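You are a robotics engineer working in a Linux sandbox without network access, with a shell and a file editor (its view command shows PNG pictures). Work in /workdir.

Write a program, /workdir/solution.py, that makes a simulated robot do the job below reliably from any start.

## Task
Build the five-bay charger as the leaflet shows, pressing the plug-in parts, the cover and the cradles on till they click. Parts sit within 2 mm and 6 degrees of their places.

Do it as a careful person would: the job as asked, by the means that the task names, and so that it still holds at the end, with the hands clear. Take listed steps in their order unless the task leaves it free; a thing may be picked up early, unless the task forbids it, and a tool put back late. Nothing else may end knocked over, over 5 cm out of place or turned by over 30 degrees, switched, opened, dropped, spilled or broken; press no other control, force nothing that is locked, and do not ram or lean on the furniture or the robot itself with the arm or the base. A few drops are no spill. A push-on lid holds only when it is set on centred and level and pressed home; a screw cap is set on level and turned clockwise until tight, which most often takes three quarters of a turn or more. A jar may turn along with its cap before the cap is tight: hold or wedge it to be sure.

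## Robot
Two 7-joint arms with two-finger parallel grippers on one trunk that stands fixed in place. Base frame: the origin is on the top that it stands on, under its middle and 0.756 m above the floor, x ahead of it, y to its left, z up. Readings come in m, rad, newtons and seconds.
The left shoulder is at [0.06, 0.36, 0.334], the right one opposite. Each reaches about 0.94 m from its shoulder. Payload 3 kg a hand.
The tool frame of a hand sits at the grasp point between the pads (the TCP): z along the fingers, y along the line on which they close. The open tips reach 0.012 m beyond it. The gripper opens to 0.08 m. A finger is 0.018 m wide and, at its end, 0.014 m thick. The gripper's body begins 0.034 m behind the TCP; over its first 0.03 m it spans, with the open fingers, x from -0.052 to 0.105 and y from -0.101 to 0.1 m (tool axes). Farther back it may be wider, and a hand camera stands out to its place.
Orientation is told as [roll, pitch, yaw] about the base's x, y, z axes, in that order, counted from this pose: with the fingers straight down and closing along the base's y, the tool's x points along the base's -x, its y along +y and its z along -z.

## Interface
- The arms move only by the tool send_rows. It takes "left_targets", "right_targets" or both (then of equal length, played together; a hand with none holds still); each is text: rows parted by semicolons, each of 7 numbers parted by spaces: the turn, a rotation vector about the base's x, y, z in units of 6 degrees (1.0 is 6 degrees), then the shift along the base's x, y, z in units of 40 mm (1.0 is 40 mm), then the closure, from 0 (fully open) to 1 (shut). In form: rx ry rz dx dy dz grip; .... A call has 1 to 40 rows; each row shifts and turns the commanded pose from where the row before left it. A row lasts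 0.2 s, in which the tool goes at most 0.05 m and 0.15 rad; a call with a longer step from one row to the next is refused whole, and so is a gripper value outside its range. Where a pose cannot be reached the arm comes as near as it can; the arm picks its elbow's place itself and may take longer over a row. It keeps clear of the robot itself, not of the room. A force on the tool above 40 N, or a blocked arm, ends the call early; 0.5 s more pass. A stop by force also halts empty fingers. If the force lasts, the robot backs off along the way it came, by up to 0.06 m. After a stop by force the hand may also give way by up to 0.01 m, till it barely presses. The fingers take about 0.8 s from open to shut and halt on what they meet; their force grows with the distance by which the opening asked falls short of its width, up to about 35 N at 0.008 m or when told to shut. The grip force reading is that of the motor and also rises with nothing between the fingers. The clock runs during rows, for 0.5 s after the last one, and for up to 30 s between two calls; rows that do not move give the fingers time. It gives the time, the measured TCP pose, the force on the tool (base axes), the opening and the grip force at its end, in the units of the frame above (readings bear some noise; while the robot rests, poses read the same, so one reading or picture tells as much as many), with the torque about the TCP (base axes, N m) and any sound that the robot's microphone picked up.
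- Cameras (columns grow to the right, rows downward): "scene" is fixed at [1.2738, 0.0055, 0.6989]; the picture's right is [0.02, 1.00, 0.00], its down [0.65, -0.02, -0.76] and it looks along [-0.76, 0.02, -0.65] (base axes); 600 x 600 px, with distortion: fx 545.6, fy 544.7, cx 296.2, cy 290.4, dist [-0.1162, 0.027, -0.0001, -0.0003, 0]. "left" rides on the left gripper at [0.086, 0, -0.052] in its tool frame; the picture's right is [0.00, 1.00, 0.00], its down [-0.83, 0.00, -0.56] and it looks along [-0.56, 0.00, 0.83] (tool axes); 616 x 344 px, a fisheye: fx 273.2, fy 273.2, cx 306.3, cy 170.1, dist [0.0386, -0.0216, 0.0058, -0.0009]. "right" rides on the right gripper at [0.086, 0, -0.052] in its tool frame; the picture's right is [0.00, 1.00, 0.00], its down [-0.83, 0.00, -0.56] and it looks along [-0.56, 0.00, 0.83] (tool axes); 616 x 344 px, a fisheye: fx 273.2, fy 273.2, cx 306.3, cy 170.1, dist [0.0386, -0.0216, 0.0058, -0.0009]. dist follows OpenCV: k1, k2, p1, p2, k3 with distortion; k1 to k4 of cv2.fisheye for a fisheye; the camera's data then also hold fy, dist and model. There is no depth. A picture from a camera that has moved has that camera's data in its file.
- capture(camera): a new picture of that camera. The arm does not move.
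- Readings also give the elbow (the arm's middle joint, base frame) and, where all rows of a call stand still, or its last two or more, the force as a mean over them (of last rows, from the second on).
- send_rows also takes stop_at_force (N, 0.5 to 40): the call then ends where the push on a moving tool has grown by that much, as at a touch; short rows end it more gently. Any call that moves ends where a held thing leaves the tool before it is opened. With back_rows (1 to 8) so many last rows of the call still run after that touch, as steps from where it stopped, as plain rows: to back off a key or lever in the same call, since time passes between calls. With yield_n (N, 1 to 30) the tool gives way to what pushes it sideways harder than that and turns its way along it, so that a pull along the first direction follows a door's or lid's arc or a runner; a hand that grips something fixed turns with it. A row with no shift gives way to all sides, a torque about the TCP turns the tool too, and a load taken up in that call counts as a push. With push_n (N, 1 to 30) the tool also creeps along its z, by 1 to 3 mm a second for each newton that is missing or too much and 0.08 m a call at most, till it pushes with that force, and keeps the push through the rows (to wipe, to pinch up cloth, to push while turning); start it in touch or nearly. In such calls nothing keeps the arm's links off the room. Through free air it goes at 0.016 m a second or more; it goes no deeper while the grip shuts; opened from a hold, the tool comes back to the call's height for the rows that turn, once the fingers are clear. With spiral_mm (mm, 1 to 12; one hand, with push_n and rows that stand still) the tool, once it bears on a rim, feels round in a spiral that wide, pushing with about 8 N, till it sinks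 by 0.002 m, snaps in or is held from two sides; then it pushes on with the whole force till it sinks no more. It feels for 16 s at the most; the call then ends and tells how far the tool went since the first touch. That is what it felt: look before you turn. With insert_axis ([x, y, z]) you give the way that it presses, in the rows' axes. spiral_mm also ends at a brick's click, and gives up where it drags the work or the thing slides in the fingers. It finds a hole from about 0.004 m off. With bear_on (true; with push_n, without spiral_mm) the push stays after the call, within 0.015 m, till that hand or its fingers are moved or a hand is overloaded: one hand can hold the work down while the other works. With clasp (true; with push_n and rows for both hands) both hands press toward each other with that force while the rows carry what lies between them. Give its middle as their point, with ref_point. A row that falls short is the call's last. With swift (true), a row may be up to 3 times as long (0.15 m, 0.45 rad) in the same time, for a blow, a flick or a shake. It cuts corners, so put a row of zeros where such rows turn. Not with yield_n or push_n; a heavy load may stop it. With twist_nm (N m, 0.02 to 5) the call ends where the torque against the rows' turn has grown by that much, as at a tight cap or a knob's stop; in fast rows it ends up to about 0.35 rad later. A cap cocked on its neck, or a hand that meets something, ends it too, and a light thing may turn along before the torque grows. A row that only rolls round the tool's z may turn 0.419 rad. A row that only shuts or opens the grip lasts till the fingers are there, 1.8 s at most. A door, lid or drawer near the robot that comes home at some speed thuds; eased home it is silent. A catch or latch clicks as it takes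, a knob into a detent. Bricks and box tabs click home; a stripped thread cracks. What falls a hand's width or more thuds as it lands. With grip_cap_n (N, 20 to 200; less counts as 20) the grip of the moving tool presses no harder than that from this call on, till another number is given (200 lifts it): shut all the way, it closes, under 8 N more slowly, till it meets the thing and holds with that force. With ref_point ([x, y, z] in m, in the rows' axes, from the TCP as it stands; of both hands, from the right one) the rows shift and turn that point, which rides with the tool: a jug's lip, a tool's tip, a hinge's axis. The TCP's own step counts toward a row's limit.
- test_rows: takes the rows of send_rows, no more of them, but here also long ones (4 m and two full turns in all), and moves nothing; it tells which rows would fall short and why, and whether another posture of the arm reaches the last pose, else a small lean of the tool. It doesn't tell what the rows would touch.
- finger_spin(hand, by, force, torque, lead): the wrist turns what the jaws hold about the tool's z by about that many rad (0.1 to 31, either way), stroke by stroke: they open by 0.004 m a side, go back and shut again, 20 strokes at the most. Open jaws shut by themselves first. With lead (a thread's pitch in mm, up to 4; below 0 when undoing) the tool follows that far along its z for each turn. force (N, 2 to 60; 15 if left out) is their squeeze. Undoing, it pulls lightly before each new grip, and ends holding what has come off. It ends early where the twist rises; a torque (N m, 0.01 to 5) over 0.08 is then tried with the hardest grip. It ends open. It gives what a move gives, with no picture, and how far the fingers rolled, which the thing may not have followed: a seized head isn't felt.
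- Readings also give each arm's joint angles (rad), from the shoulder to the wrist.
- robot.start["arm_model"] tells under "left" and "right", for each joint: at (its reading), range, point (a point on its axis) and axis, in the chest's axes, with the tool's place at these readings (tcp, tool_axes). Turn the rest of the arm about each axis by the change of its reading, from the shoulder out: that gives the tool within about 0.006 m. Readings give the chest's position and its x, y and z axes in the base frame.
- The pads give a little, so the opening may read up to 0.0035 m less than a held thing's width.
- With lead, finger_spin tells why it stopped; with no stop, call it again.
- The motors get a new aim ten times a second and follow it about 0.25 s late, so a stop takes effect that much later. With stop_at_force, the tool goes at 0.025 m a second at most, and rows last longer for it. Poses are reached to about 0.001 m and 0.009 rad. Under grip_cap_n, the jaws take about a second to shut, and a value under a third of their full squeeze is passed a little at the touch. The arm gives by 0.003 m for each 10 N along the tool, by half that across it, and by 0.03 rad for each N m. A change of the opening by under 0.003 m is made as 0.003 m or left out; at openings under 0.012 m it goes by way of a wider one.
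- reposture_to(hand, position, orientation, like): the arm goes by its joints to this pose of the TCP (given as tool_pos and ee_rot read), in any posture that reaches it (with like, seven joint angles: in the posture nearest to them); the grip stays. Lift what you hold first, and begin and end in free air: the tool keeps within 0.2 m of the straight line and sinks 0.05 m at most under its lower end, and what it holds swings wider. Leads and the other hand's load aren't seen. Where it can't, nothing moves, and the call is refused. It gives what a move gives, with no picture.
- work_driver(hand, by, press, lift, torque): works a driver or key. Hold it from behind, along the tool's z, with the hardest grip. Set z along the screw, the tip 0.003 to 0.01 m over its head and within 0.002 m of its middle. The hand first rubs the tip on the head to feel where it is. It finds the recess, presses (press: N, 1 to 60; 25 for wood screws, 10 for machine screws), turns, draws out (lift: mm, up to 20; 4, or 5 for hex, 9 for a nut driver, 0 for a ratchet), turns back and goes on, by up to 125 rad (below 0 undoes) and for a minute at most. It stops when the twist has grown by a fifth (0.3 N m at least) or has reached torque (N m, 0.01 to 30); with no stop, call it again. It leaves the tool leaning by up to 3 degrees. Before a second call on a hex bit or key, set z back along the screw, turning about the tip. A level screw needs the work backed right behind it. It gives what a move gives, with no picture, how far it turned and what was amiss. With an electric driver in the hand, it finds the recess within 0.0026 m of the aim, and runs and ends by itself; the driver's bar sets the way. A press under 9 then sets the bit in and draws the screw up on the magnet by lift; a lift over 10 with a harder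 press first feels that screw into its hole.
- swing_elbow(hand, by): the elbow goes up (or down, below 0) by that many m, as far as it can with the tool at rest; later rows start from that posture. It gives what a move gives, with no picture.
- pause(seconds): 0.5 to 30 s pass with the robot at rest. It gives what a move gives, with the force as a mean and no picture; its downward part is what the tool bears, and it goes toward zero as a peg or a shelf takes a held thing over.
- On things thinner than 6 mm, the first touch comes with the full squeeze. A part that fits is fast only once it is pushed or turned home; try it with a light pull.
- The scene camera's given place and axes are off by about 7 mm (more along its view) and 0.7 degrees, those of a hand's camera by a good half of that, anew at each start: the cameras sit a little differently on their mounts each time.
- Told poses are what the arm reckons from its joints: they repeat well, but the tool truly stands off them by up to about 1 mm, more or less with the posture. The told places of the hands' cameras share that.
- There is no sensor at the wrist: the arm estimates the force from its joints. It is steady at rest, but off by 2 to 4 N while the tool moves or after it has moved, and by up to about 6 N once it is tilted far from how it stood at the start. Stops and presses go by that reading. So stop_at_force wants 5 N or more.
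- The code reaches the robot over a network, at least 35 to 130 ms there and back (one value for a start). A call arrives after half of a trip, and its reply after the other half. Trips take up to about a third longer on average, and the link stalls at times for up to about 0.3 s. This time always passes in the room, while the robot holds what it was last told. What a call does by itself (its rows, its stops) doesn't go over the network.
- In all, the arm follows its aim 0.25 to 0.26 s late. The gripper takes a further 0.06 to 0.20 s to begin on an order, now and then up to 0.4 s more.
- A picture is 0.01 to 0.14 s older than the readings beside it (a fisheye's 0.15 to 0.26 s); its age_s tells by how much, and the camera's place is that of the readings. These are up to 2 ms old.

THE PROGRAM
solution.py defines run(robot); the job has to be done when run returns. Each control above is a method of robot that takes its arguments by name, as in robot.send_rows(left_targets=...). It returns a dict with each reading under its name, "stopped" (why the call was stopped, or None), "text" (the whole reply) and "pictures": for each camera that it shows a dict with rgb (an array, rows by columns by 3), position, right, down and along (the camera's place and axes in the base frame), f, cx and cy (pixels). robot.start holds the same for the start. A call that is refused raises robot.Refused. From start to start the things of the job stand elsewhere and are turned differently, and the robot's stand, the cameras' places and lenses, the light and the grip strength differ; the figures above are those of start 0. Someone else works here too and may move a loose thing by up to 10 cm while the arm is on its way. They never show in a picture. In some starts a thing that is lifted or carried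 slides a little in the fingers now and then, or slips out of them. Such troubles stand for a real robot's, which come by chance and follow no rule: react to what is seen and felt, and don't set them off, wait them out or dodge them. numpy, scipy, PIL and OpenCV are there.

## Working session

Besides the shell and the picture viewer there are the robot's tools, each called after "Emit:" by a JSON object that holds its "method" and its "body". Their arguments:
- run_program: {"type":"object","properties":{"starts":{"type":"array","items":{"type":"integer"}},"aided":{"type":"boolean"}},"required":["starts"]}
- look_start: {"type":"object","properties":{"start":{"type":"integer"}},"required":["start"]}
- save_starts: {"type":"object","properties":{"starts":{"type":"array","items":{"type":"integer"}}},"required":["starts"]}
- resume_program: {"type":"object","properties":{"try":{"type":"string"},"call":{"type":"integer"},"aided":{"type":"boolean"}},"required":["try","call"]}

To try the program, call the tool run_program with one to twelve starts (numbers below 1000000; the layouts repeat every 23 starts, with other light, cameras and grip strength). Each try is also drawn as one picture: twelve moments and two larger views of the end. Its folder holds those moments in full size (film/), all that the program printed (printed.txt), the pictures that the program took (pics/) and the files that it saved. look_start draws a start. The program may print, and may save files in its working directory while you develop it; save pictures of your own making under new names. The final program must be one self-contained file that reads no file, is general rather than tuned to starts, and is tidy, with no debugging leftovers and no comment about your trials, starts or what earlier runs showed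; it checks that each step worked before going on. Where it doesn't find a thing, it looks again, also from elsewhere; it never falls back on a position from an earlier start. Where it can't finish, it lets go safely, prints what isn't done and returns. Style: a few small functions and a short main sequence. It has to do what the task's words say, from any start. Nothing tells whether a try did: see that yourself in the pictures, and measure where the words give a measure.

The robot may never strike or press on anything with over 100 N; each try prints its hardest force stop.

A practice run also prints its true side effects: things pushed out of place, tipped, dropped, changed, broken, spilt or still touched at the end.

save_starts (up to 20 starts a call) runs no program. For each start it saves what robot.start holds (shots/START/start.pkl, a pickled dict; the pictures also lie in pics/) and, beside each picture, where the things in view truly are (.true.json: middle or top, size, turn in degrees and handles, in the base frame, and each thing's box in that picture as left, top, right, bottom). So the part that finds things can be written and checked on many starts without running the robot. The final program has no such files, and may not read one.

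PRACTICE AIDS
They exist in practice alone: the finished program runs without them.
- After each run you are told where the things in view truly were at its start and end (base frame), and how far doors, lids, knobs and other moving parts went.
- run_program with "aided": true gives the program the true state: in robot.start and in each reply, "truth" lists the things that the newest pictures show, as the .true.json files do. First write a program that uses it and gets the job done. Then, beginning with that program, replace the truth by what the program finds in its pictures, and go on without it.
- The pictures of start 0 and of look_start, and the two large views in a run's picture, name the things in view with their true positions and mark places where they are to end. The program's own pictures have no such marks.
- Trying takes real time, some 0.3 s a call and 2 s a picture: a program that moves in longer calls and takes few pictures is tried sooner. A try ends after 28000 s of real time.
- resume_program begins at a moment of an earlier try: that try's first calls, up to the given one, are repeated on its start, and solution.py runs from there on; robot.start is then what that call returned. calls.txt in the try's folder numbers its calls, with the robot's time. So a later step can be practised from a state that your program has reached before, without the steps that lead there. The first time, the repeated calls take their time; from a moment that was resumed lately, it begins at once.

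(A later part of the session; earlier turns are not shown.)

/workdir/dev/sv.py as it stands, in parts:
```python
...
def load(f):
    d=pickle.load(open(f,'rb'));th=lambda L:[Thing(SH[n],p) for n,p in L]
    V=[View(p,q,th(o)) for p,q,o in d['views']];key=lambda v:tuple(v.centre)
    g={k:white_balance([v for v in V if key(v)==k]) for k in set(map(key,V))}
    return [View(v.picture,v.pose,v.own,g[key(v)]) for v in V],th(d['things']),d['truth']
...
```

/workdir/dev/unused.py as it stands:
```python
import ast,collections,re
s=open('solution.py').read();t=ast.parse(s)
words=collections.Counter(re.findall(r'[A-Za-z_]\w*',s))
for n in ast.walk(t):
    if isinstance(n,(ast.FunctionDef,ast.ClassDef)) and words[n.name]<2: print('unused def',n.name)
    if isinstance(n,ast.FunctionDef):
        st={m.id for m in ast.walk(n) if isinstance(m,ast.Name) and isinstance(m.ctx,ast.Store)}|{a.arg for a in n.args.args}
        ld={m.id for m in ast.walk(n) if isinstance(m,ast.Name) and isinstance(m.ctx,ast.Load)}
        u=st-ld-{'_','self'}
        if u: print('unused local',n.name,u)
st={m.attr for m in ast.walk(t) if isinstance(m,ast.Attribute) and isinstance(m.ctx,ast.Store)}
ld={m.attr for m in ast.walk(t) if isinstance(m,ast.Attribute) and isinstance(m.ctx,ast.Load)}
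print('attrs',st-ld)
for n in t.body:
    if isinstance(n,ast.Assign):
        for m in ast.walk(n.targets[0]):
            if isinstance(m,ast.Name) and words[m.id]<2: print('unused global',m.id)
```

Emit:
{"method": "run_program", "body": {"starts": [6906,6907,6908,6914,6917,6918]}}

```text
start 6906: the program ran to its end; ended at 1379 s after 927 calls; force stops 1, the hardest at 40 N; side effects: none; picture: runs/056_start6906/film.png
truly, at the start (base frame, m): power inlet middle [0.273, 0.092, 0.014], turned -10.0 degrees; ballast bar middle [0.345, 0.134, 0.012], turned -93.0 degrees; ballast bar middle [0.602, 0.381, 0.012], turned 85.0 degrees; charger circuit board middle [0.536, 0.197, 0.019], turned 41.0 degrees; contact block middle [0.784, 0.147, 0.004], turned 9.0 degrees; contact block middle [0.812, 0.25, 0.013], turned 14.0 degrees; contact block middle [0.832, 0.387, 0.013], turned 31.0 degrees; contact block middle [0.789, 0.309, 0.013], turned 21.0 degrees; contact block middle [0.789, 0.201, 0.013], turned 24.0 degrees; controller module middle [0.825, 0.423, 0.005], turned -56.0 degrees; charger cover middle [0.481, 0.261, 0.021], turned 41.0 degrees; charger cradle middle [0.568, 0.005, 0.021], turned -83.0 degrees; charger cradle middle [0.325, 0.033, 0.021], turned -26.0 degrees; charger cradle middle [0.415, -0.142, 0.019], turned -11.0 degrees; charger cradle middle [0.24, 0.019, 0.021], turned 63.0 degrees; charger cradle middle [0.403, 0.073, 0.021], turned -35.0 degrees
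truly, at the end (base frame, m): power inlet middle [0.689, 0.204, 0.019], turned 41.0 degrees; contact block middle [0.629, 0.16, 0.035], turned -139.0 degrees; contact block middle [0.594, 0.13, 0.035], turned 41.0 degrees; contact block middle [0.524, 0.07, 0.035], turned 41.0 degrees; contact block middle [0.559, 0.1, 0.035], turned 41.0 degrees; charger cover middle [0.597, 0.125, 0.033], turned 41.0 degrees; charger cradle middle [0.667, 0.185, 0.053], turned 41.0 degrees; charger cradle middle [0.597, 0.125, 0.053], turned 41.0 degrees; charger cradle middle [0.632, 0.155, 0.053], turned 41.0 degrees; charger cradle middle [0.562, 0.095, 0.053], turned 41.0 degrees; charger cradle middle [0.527, 0.065, 0.053], turned 40.0 degrees
The charger is built.

start 6907: the program ran to its end; ended at 1483 s after 936 calls; force stops 0; side effects: none; picture: runs/056_start6907/film.png
truly, at the start (base frame, m): power inlet middle [0.46, 0.019, 0.01], turned 19.0 degrees; ballast bar middle [0.407, 0.105, 0.008], turned 22.0 degrees; ballast bar middle [0.727, 0.329, 0.008], turned 74.0 degrees; charger circuit board middle [0.605, 0.159, 0.015], turned 36.0 degrees; contact block middle [0.911, 0.174, 0.009], turned 40.0 degrees; contact block middle [0.727, 0.238, 0.009], turned -76.0 degrees; contact block middle [0.905, 0.277, 0.009], turned 8.0 degrees; contact block middle [0.778, 0.169, 0.009], turned -153.0 degrees; contact block middle [0.849, 0.233, 0.009], turned -19.0 degrees; controller module middle [0.841, 0.327, 0.01], turned 128.0 degrees; charger cover middle [0.556, 0.227, 0.016], turned 36.0 degrees; charger cradle middle [0.541, -0.062, 0.017], turned -31.0 degrees; charger cradle middle [0.409, -0.182, 0.014], turned -156.0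 degrees; charger cradle middle [0.408, -0.042, 0.017], turned 89.0 degrees; charger cradle middle [0.641, -0.045, 0.012], turned 112.0 degrees; charger cradle middle [0.316, 0.069, 0.017], turned 66.0 degrees
truly, at the end (base frame, m): power inlet middle [0.757, 0.153, 0.015], turned 36.0 degrees; contact block middle [0.618, 0.061, 0.031], turned 36.0 degrees; contact block middle [0.58, 0.034, 0.031], turned 36.0 degrees; contact block middle [0.655, 0.088, 0.031], turned 36.0 degrees; charger cover middle [0.659, 0.083, 0.028], turned 36.0 degrees; charger cradle middle [0.584, 0.029, 0.048], turned 36.0 degrees; charger cradle middle [0.622, 0.056, 0.048], turned 36.0 degrees; charger cradle middle [0.659, 0.083, 0.048], turned 36.0 degrees; charger cradle middle [0.734, 0.137, 0.048], turned 35.0 degrees; charger cradle middle [0.696, 0.11, 0.048], turned 35.0 degrees
The charger is built.

start 6908: the program ran to its end; ended at 1258 s after 841 calls; force stops 0; side effects: none; picture: runs/056_start6908/film.png
truly, at the start (base frame, m): power inlet middle [0.311, 0.092, 0.014], turned 7.0 degrees; ballast bar middle [0.427, 0.123, 0.012], turned 130.0 degrees; ballast bar middle [0.631, 0.397, 0.012], turned 109.0 degrees; charger circuit board middle [0.559, 0.232, 0.019], turned 55.0 degrees; contact block middle [0.799, 0.388, 0.013], turned -119.0 degrees; contact block middle [0.682, 0.362, 0.013], turned 71.0 degrees; contact block middle [0.645, 0.487, 0.013], turned 151.0 degrees; contact block middle [0.824, 0.32, 0.013], turned -8.0 degrees; contact block middle [0.735, 0.343, 0.013], turned 98.0 degrees; controller module middle [0.77, 0.208, 0.009], turned -49.0 degrees; charger cover middle [0.49, 0.28, 0.021],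 turned 55.0 degrees; charger cradle middle [0.655, 0.084, 0.022], turned -147.0 degrees; charger cradle middle [0.325, -0.007, 0.022], turned 120.0 degrees; charger cradle middle [0.508, -0.076, 0.022], turned 153.0 degrees; charger cradle middle [0.486, 0.063, 0.022], turned 55.0 degrees; charger cradle middle [0.408, -0.015, 0.022], turned 163.0 degrees
truly, at the end (base frame, m): power inlet middle [0.703, 0.277, 0.019], turned 55.0 degrees; contact block middle [0.629, 0.181, 0.036], turned -125.0 degrees; contact block middle [0.576, 0.106, 0.036], turned -124.0 degrees; contact block middle [0.602, 0.144, 0.036], turned -125.0 degrees; contact block middle [0.655, 0.219, 0.036], turned -125.0 degrees; charger cover middle [0.634, 0.178, 0.033], turned 55.0 degrees; charger cradle middle [0.581, 0.103, 0.053], turned 55.0 degrees; charger cradle middle [0.607, 0.141, 0.053], turned 55.0 degrees; charger cradle middle [0.687, 0.253, 0.053], turned 55.0 degrees; charger cradle middle [0.634, 0.178, 0.053], turned 55.0 degrees; charger cradle middle [0.66, 0.216, 0.053], turned 55.0 degrees
The charger is built.

start 6914: the program ran to its end; ended at 1306 s after 855 calls; force stops 0; side effects: none; picture: runs/056_start6914/film.png
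truly, at the start (base frame, m): power inlet middle [0.58, -0.022, 0.011], turned -124.0 degrees; ballast bar middle [0.363, 0.123, 0.014], turned -151.0 degrees; ballast bar middle [0.726, 0.333, 0.014], turned 38.0 degrees; charger circuit board middle [0.553, 0.177, 0.021], turned 34.0 degrees; contact block middle [0.814, 0.27, 0.015], turned 76.0 degrees; contact block middle [0.791, 0.226, 0.015], turned -180.0 degrees; contact block middle [0.709, 0.4, 0.015], turned 89.0 degrees; contact block middle [0.879, 0.157, 0.006], turned 22.0 degrees; contact block middle [0.79, 0.118, 0.007], turned -145.0 degrees; controller module middle [0.928, 0.236, 0.016], turned -84.0 degrees; charger cover middle [0.506, 0.247, 0.022], turned 34.0 degrees; charger cradle middle [0.443, 0.007, 0.023], turned 154.0 degrees; charger cradle middle [0.289, -0.021, 0.023], turned -101.0 degrees; charger cradle middle [0.382, -0.153, 0.021], turned -111.0 degrees; charger cradle middle [0.254, 0.064, 0.023], turned 37.0 degrees; charger cradle middle [0.442, -0.088, 0.023], turned 165.0 degrees
truly, at the end (base frame, m): power inlet middle [0.706, 0.168, 0.021], turned 34.0 degrees; contact block middle [0.527, 0.053, 0.037], turned -146.0 degrees; contact block middle [0.565, 0.079, 0.037], turned 35.0 degrees; contact block middle [0.603, 0.105, 0.037], turned 34.0 degrees; contact block middle [0.641, 0.131, 0.037], turned -146.0 degrees; charger cover middle [0.606, 0.1, 0.034], turned 34.0 degrees; charger cradle middle [0.682, 0.152, 0.054], turned 34.0 degrees; charger cradle middle [0.606, 0.1, 0.054], turned 34.0 degrees; charger cradle middle [0.568, 0.074, 0.054], turned 34.0 degrees; charger cradle middle [0.53, 0.048, 0.054], turned 34.0 degrees; charger cradle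 middle [0.644, 0.126, 0.054], turned 34.0 degrees
The charger is built.

start 6917: the program ran to its end; ended at 1940 s after 1204 calls; force stops 0; side effects: none; picture: runs/056_start6917/film.png
truly, at the start (base frame, m): power inlet middle [0.467, -0.267, 0.011], turned 29.0 degrees; ballast bar middle [0.464, -0.024, 0.009], turned -146.0 degrees; ballast bar middle [0.845, 0.108, 0.009], turned -86.0 degrees; charger circuit board middle [0.649, -0.049, 0.016], turned 14.0 degrees; contact block middle [0.826, -0.164, 0.01], turned -139.0 degrees; contact block middle [0.889, 0.02, 0.01], turned 55.0 degrees; contact block middle [1.021, 0.029, 0.001], turned -13.0 degrees; contact block middle [0.838, -0.027, 0.01], turned -166.0 degrees; contact block middle [0.807, -0.058, 0.01], turned -30.0 degrees; controller module middle [0.964, 0.084, 0.011], turned 130.0 degrees; charger cover middle [0.629, 0.033, 0.018], turned 14.0 degrees; charger cradle middle [0.503, -0.205, 0.018], turned 14.0 degrees; charger cradle middle [0.434, -0.194, 0.018], turned -111.0 degrees; charger cradle middle [0.371, -0.238, 0.018], turned 14.0 degrees; charger cradle middle [0.764, -0.202, 0.016], turned 142.0 degrees; charger cradle middle [0.328, -0.088, 0.018], turned -114.0 degrees
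truly, at the end (base frame, m): power inlet middle [0.793, -0.111, 0.016], turned 14.0 degrees; contact block middle [0.63, -0.146, 0.032], turned 14.0 degrees; contact block middle [0.585, -0.157, 0.032], turned -166.0 degrees; charger cover middle [0.675, -0.14, 0.03], turned 14.0 degrees; charger cradle middle [0.631, -0.151, 0.05], turned 15.0 degrees; charger cradle middle [0.72, -0.129, 0.05], turned 14.0 degrees; charger cradle middle [0.675, -0.14, 0.05], turned 14.0 degrees; charger cradle middle [0.765, -0.118, 0.05], turned 14.0 degrees; charger cradle middle [0.586, -0.162, 0.05], turned 14.0 degrees
Setback: the contact block no longer lies where it was.
Setback: the contact block slipped out of the fingers.
The charger is built.

start 6918: the program ran to its end; ended at 1645 s after 994 calls; force stops 0; side effects: none; picture: runs/056_start6918/film.png
truly, at the start (base frame, m): power inlet middle [0.467, -0.133, 0.012], turned -124.0 degrees; ballast bar middle [0.413, 0.121, 0.009], turned -77.0 degrees; ballast bar middle [0.71, 0.396, 0.009], turned 61.0 degrees; charger circuit board middle [0.59, 0.194, 0.017], turned 45.0 degrees; contact block middle [0.856, 0.226, 0.01], turned -82.0 degrees; contact block middle [0.817, 0.239, 0.01], turned -112.0 degrees; contact block middle [0.876, 0.382, 0.01], turned 7.0 degrees; contact block middle [0.821, 0.302, 0.01], turned -131.0 degrees; contact block middle [0.769, 0.261, 0.01], turned 61.0 degrees; controller module middle [0.713, 0.471, 0.011], turned 58.0 degrees; charger cover middle [0.531, 0.253, 0.018], turned 45.0 degrees; charger cradle middle [0.544, -0.015, 0.019], turned 45.0 degrees; charger cradle middle [0.511, 0.044, 0.019], turned 42.0 degrees; charger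 cradle middle [0.54, -0.116, 0.014], turned -33.0 degrees; charger cradle middle [0.683, 0.027, 0.013], turned -43.0 degrees; charger cradle middle [0.361, 0.002, 0.019], turned 19.0 degrees
truly, at the end (base frame, m): power inlet middle [0.742, 0.212, 0.017], turned 44.0 degrees; contact block middle [0.651, 0.131, 0.033], turned 45.0 degrees; contact block middle [0.586, 0.067, 0.033], turned 45.0 degrees; contact block middle [0.619, 0.099, 0.033], turned 45.0 degrees; charger cover middle [0.656, 0.127, 0.03], turned 45.0 degrees; charger cradle middle [0.591, 0.062, 0.05], turned 45.0 degrees; charger cradle middle [0.656, 0.127, 0.05], turned 45.0 degrees; charger cradle middle [0.689, 0.159, 0.05], turned 45.0 degrees; charger cradle middle [0.721, 0.192, 0.05], turned 45.0 degrees; charger cradle middle [0.623, 0.095, 0.05], turned 45.0 degrees
Setback: the ballast bar slipped out of the fingers.
Setback: the circuit board slipped out of the fingers.
Setback: the cradle slipped out of the fingers.
The charger is built.
```

View /workdir/runs/056_start6918/film.png

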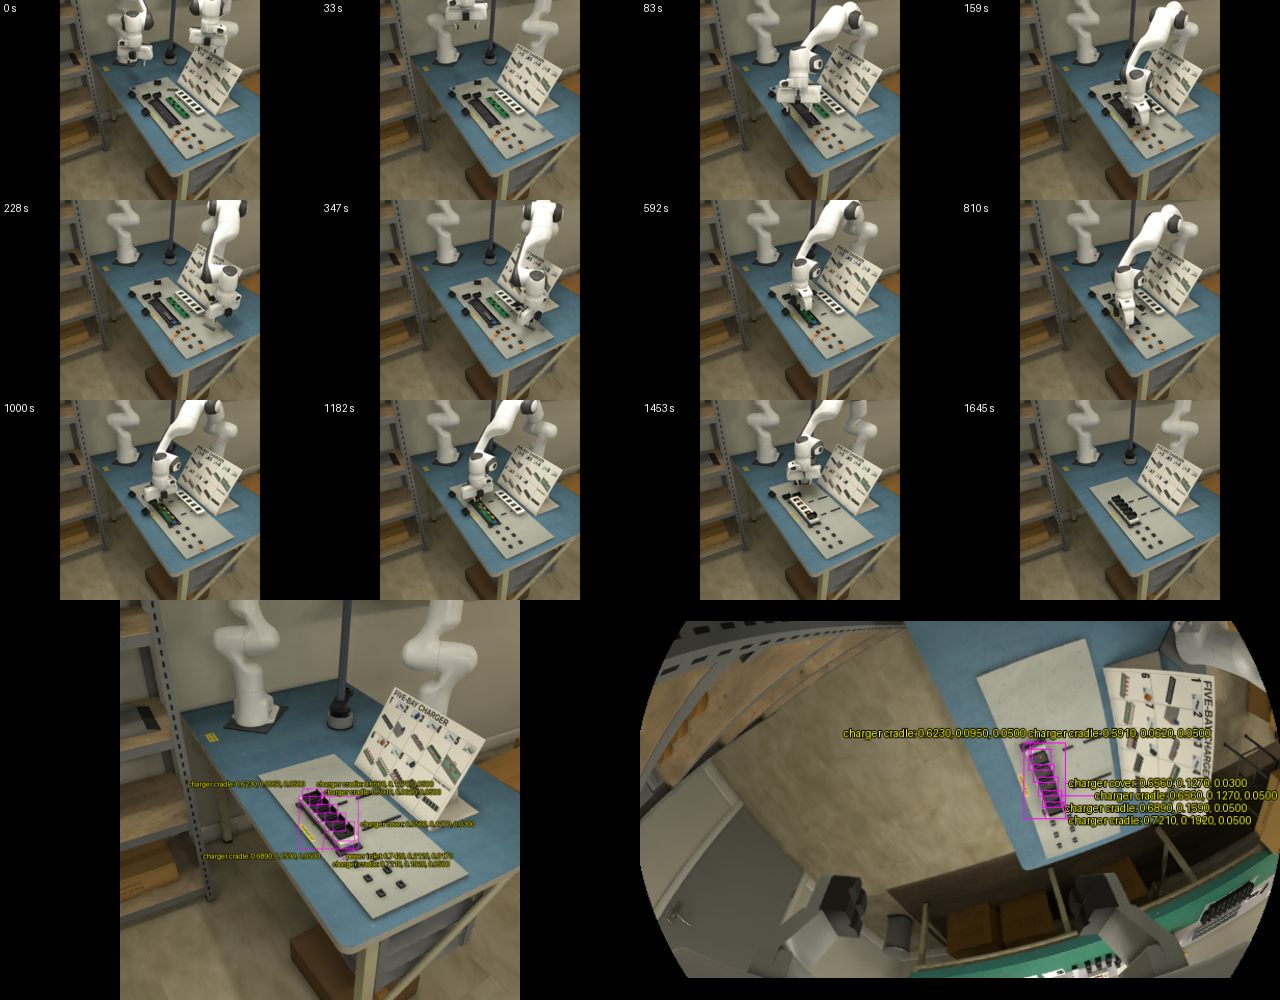

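```bash
cd /workdir; head -5 runs/056_start6906/calls.txt | cut -c1-250; grep -n -i "stop\|force" runs/056_start6906/calls.txt | grep -vi "stop_at_force" | head -10 | cut -c1-300; ls runs/056_start6906/pics | head; cat runs/056_start6906/printed.txt | head -20; df -h /workdir | tail -1
```

```text
1 0.9 s send_rows
2 2.9 s reposture_to
3 4.4 s send_rows
4 6.0 s reposture_to
5 6.0 s capture
000_left.json
000_left.png
000_right.json
000_right.png
000_scene.json
000_scene.png
006_scene.json
006_scene.png
009_left.json
009_left.png
The charger is built.
/dev/vda        252G   22G   60G  27% /
```

```bash
cd /workdir && awk '{ $1="";$2="";$3=""; print }' runs/056_start6906/calls.txt | sort | uniq -c | sort -rn | head; ls runs/056_start6906/pics | sed 's/^[0-9]*_//' | sort | uniq -c; cat runs/056_start6906/pics/009_left.json; grep -n "^def \|^class " solution.py | wc -l; sed -n '/^def run/,$p' solution.py
```

```text
    409    reposture_to
    270    send_rows
    248    capture
    242 left.json
    242 left.png
      7 right.json
      7 right.png
      2 scene.json
      2 scene.png
{"position": [0.4769, 0.3197, 0.2355], "right": [0.335, 0.9422, -0.0007], "down": [0.7803, -0.2769, 0.5608], "along": [0.5282, -0.1884, -0.828], "f": 273.2, "cx": 306.3, "cy": 170.1, "fy": 273.2, "dist": [0.0386, -0.0216, 0.0058, -0.0009], "model": "fisheye", "age_s": 0.218}98
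def run(robot):
    bench, steps = Bench(robot), (INLET, BAR, BOARD, MODULE, BLOCK, COVER, CRADLE)
    try:
        survey(bench, 230)
        draw_tray_near(bench)
        for part in steps:
            while bench.free_seats(part):
                build_in(bench, part)
            if part is BLOCK:
                centre_board(bench)
                put_tray_back(bench)
        print("The charger is built.")
    except Trouble as trouble:
        left = [f"{len(bench.free_seats(part))} {part.name}" for part in steps if bench.free_seats(part)]
        print(f"Stopped, as {trouble}. Not built in: {', '.join(left)}.")
        with contextlib.suppress(Trouble):
            put_tray_back(bench)
    for arm in bench.workers:
        with contextlib.suppress(Trouble):
            bench.travel(arm, arm.parked)
```

```bash
cd /workdir; ls dev | tr '\n' ' '
```

```text
a1.pkl a1.py a2.py a3.py ba.py ba19.pkl bay.py bias.py bo.py build.sh cal.pkl cal.py cams.py core0.py cu.py d1.py d2.py d3.py d4.py d5.py drop.py dv.py e1.py e2.py e3.py ed.py ex_base.py far.py far1.py far2.py far3.py far4.py far5.py far6.py far7.py final.sh fk.py found13.pkl found14.pkl found17.pkl found2.pkl found3.pkl found4.pkl found5.pkl found6.pkl found8.pkl found9.pkl g1.py g2.py g3.py gs.py half.py insp.py k1.py k2.py k3.py l1.py l2.py lg.py m19.npy m2.py m_board.py n.sh ortho.py p2.sh par.sh plan1.py plan2.py pu.py q1.py q2.py q3.py q4.py q5.py q6.py q7.py q8.py q9.py r1.py r2.py r3.py rec.py rec1.py rec2.py rec3.py rec4.py rec5.py res.py seat.py sfm.py shapes0.py sl.py slide.py slide2.py solution_033.py solution_final1.py solution_final2.py solution_final3.py sp.py st.py sv.py sv2.py sv3.py sv4.py tr.py unused.py where.py x1.py x2.py x3.py 
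```

```bash
cd /workdir && cat > dev/hid.py <<'E'
import sys,glob,json,cv2,numpy as np
R={'055_start6900':(.592,.063,.028,37),'055_start6901':(.639,.094,.034,33),'055_start6902':(.584,.111,.028,51),'055_start6903':(.507,-.125,.025,15),'055_start6904':(.633,.159,.033,52),'055_start6905':(.607,.088,.026,38),
'056_start6906':(.597,.125,.033,41),'056_start6907':(.659,.083,.028,36),'056_start6908':(.634,.178,.033,55),'056_start6914':(.606,.1,.034,34),'056_start6917':(.675,-.14,.03,14),'056_start6918':(.656,.127,.03,45)}
def ortho(f,c,dz,s=2.3):
    j=json.load(open(f));im=cv2.imread(f[:-4]+'png')
    u,v=np.meshgrid(np.arange(-140*s,140*s)/s/1e3,-np.arange(-36*s,36*s)/s/1e3);a=np.radians(c[3])
    P=np.stack([c[0]+u*np.cos(a)-v*np.sin(a),c[1]+u*np.sin(a)+v*np.cos(a),u*0+c[2]+dz],-1)-j['position']
    Q=P@np.array([j['right'],j['down'],j['along']]).T
    r=np.hypot(Q[...,0],Q[...,1]);t=np.arctan2(r,Q[...,2]);k=j['dist'];td=t*(1+k[0]*t**2+k[1]*t**4+k[2]*t**6+k[3]*t**8)
    x=j['cx']+j['f']*td*Q[...,0]/r;y=j['cy']+j['f']*td*Q[...,1]/r
    x[t>1.3]=-10
    seen=((x>0)&(x<616)&(y>0)&(y<344)).mean()
    return cv2.remap(im,x.astype('f4'),y.astype('f4'),cv2.INTER_CUBIC),seen
rows=[]
for run,c in R.items():
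    L=[]
    for f in sorted(glob.glob(f'runs/{run}/pics/*t.json'),key=lambda f:int(f.split('/')[-1].split('_')[0])):
        o,seen=ortho(f,c,-.004,.5);o=o.astype(float)
        g=((o[...,1]>1.35*o[...,2])&(o[...,1]>1.15*o[...,0])&(o[...,1]>35)).mean()
        L.append((f,seen,g))
    G=[i for i,l in enumerate(L) if l[2]>.12 and l[1]>.9]
    last=L[G[-1]][0]
    first=next(i for i,l in enumerate(L) if l[2]>.1 and i>25)
    before=[l for l in L[:first] if l[1]>.85 and l[2]<.02][-1][0]
    a,b=ortho(before,c,-.008)[0],ortho(last,c,.003)[0]
    row=np.hstack([a,b]);row=(255*(row/255.)**.7).astype('u1')
    cv2.putText(row,run[-4:]+' '+before.split('/')[-1][:-5],(2,12),0,.45,(0,0,255));cv2.putText(row,last.split('/')[-1][:-5],(650,12),0,.45,(0,0,255))
    rows.append(row)
cv2.imwrite('v/hid_a.png',np.vstack(rows[:6]));cv2.imwrite('v/hid_b.png',np.vstack(rows[6:]))
E
python3 dev/hid.py
```

```text
(no output)
```

View /workdir/v/hid_a.png

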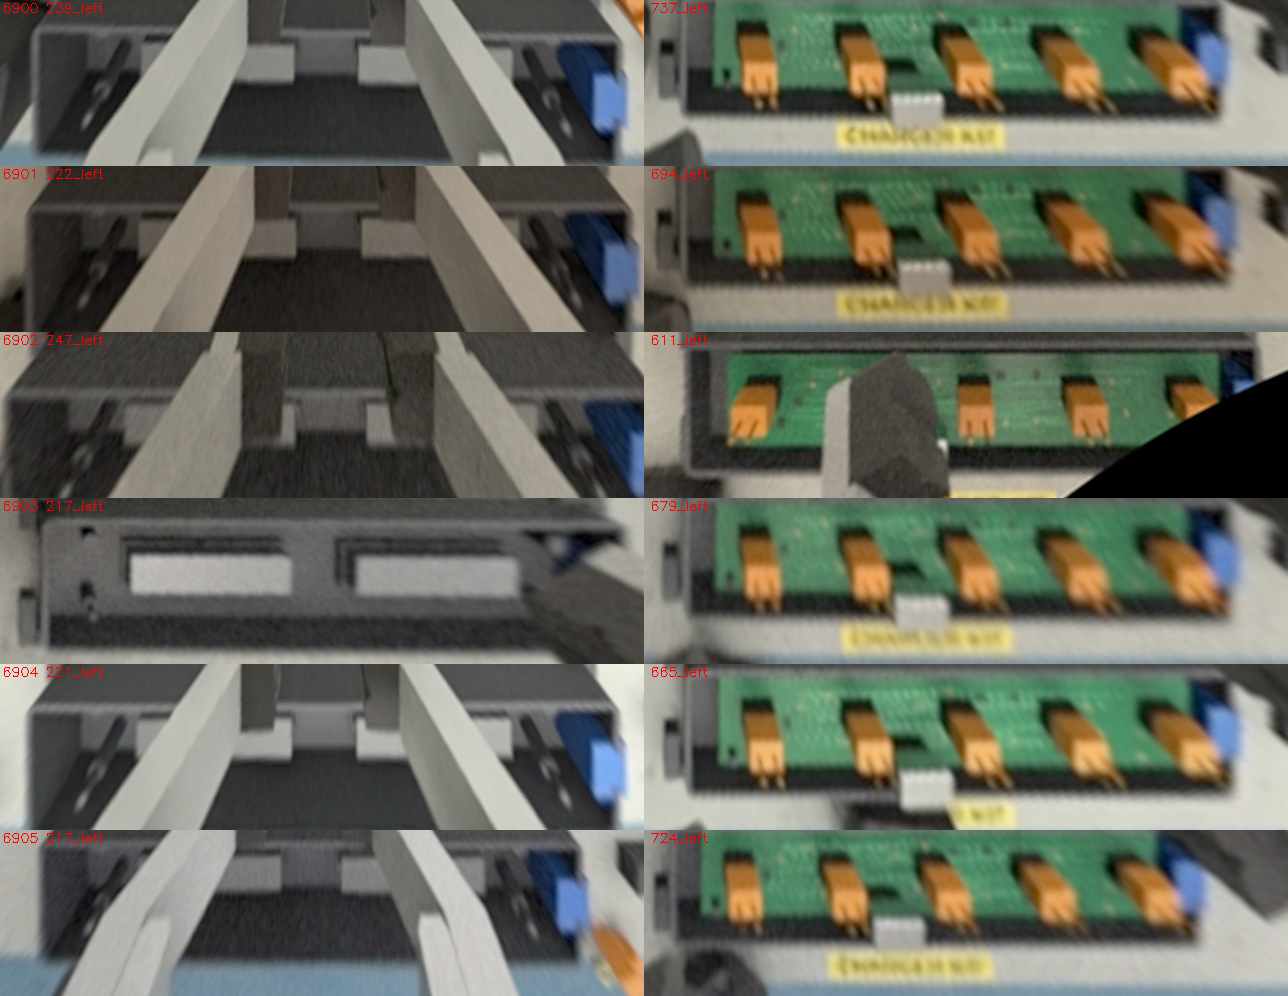

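View /workdir/v/hid_b.png

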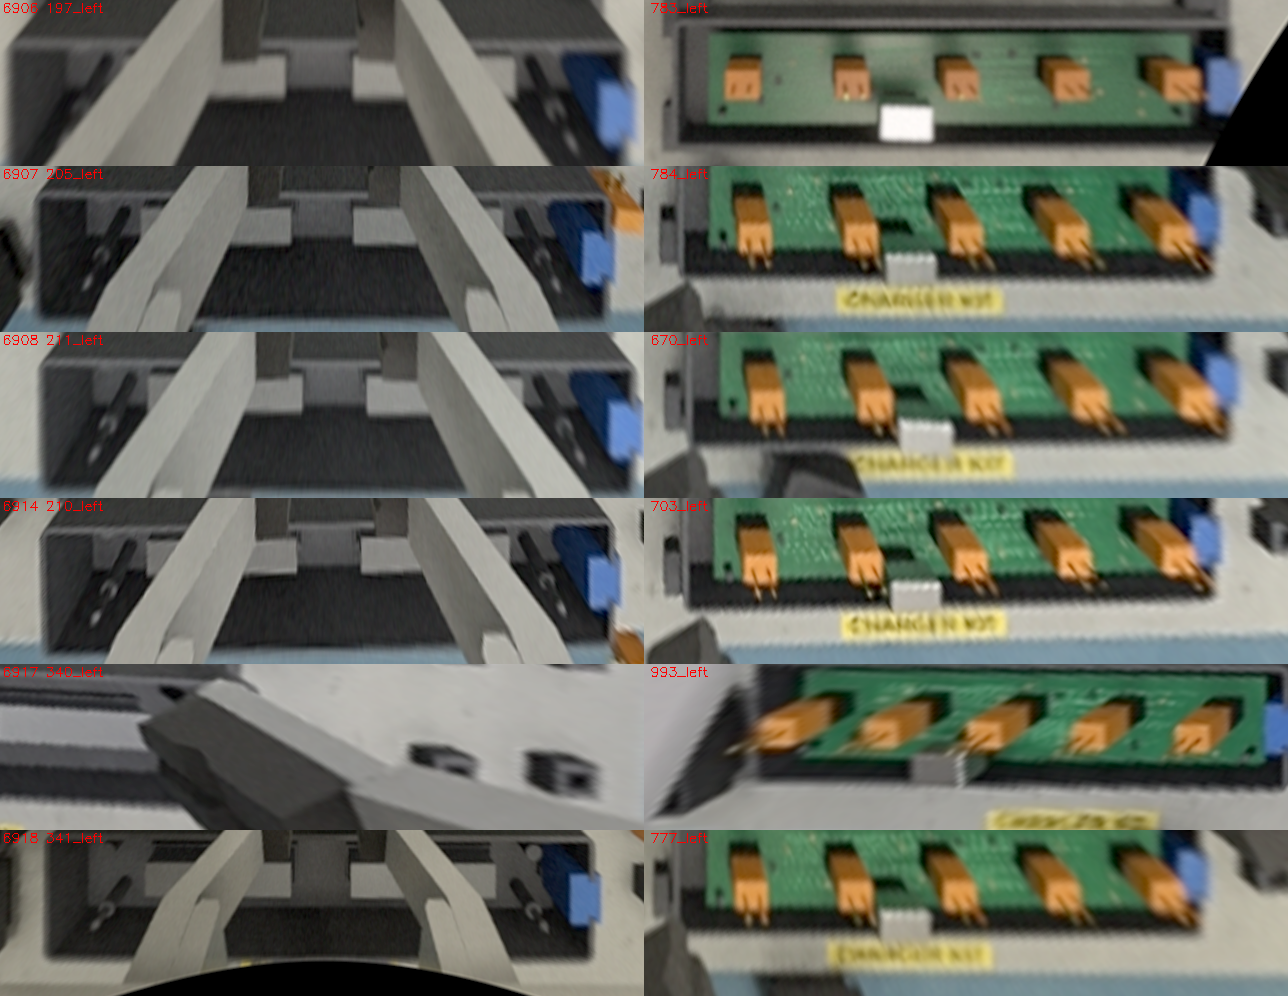

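```bash
cd /workdir && python3 - <<'E'
import glob,cv2,numpy as np
def near(run,lo,hi,n):
    F=[f for f in sorted(glob.glob(f'runs/{run}/pics/*t.png'),key=lambda f:int(f.split('/')[-1].split('_')[0])) if lo<=int(f.split('/')[-1].split('_')[0])<=hi]
    return [F[i] for i in np.linspace(0,len(F)-1,n).round().astype(int)]
F=near('055_start6902',600,640,3)+near('056_start6917',338,362,3)+near('056_start6906',660,783,6)
I=[]
for f in F:
    im=cv2.resize(cv2.imread(f),(462,258),interpolation=cv2.INTER_AREA);cv2.putText(im,f[14:18]+' '+f.split('/')[-1],(4,14),0,.5,(0,0,255));I.append(im)
cv2.imwrite('v/hid_c.png',np.vstack([np.hstack(I[i:i+3]) for i in range(0,12,3)]))
E
awk '$1>=640 && $1<=790 {printf "%s:%s ", $1, substr($4,1,1)}' runs/056_start6906/calls.txt; echo; cmp solution.py runs/056_start6906/solution.py && cmp solution.py runs/055_start6900/solution.py && echo "final file is the tested one"; python3 dev/unused.py; grep -n -i "open(\|pickle\|truth\|imwrite\|note(" solution.py | head
```

```text
640:s 641:r 642:s 643:c 644:r 645:c 646:r 647:c 648:s 649:r 650:r 651:r 652:r 653:c 654:s 655:s 656:s 657:r 658:r 659:r 660:r 661:r 662:r 663:r 664:r 665:r 666:r 667:c 668:s 669:c 670:s 671:s 672:s 673:s 674:r 675:r 676:r 677:r 678:r 679:r 680:s 681:c 682:r 683:c 684:r 685:c 686:s 687:r 688:r 689:r 690:r 691:c 692:s 693:s 694:s 695:r 696:r 697:r 698:r 699:c 700:s 701:c 702:s 703:c 704:s 705:s 706:r 707:s 708:r 709:s 710:s 711:r 712:s 713:c 714:r 715:c 716:r 717:c 718:r 719:c 720:r 721:c 722:r 723:c 724:r 725:r 726:c 727:r 728:c 729:r 730:c 731:s 732:r 733:r 734:r 735:r 736:c 737:s 738:s 739:s 740:r 741:r 742:r 743:c 744:s 745:c 746:s 747:s 748:r 749:s 750:s 751:r 752:s 753:c 754:r 755:c 756:r 757:c 758:r 759:c 760:r 761:c 762:r 763:c 764:s 765:r 766:r 767:r 768:r 769:c 770:s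 771:s 772:s 773:r 774:r 775:r 776:r 777:c 778:s 779:c 780:s 781:c 782:s 783:s 784:r 785:s 786:s 787:r 788:s 789:c 790:r 
final file is the tested one
unused def run
attrs set()
```

View /workdir/v/hid_c.png

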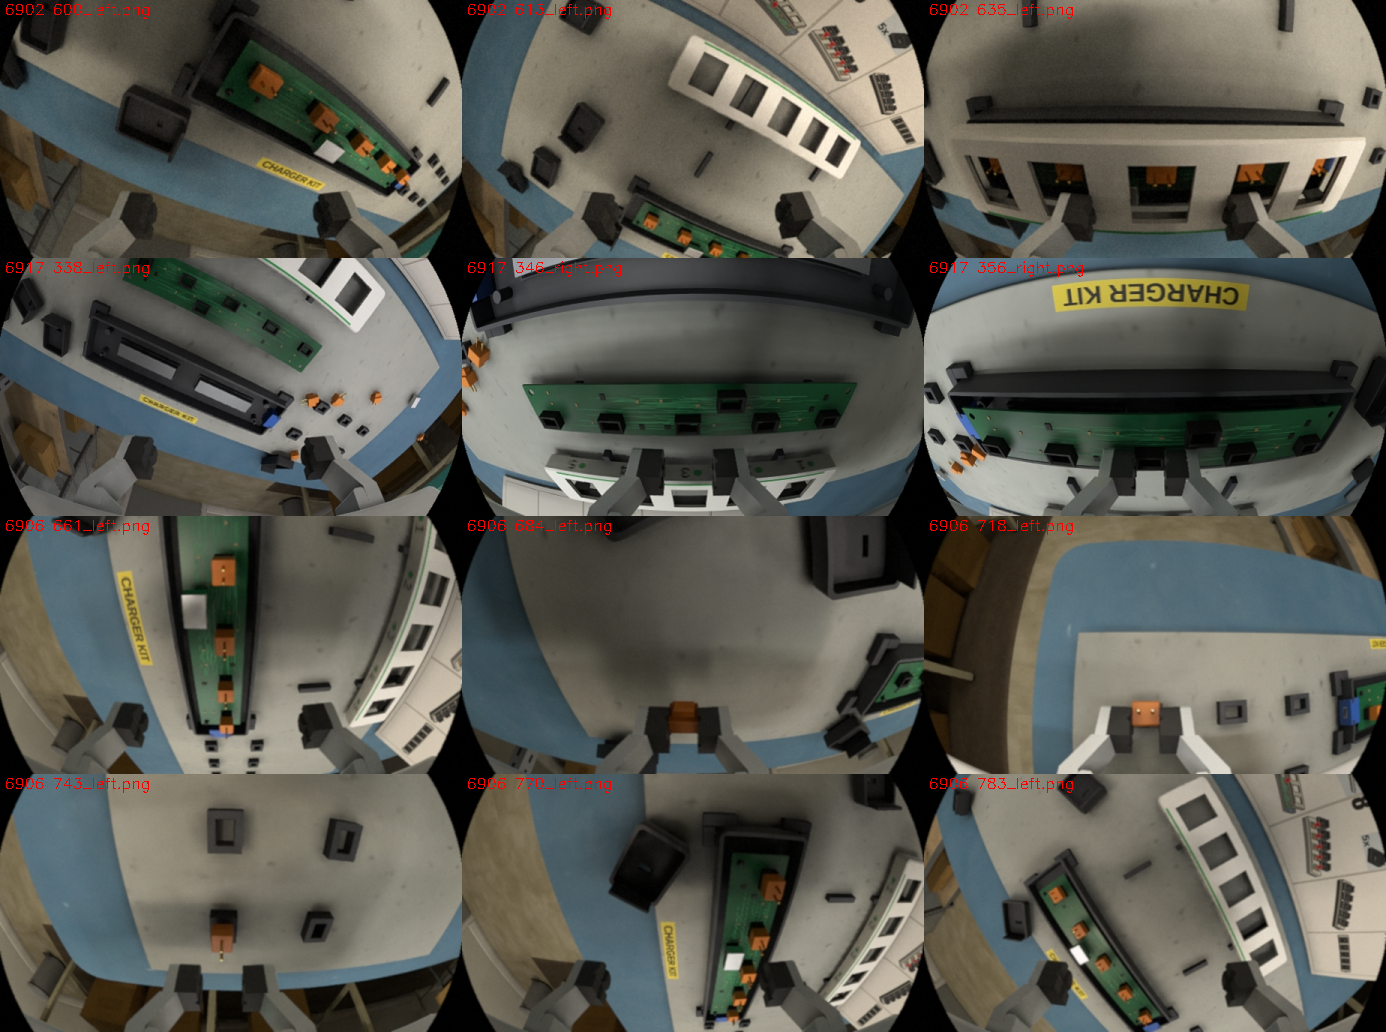

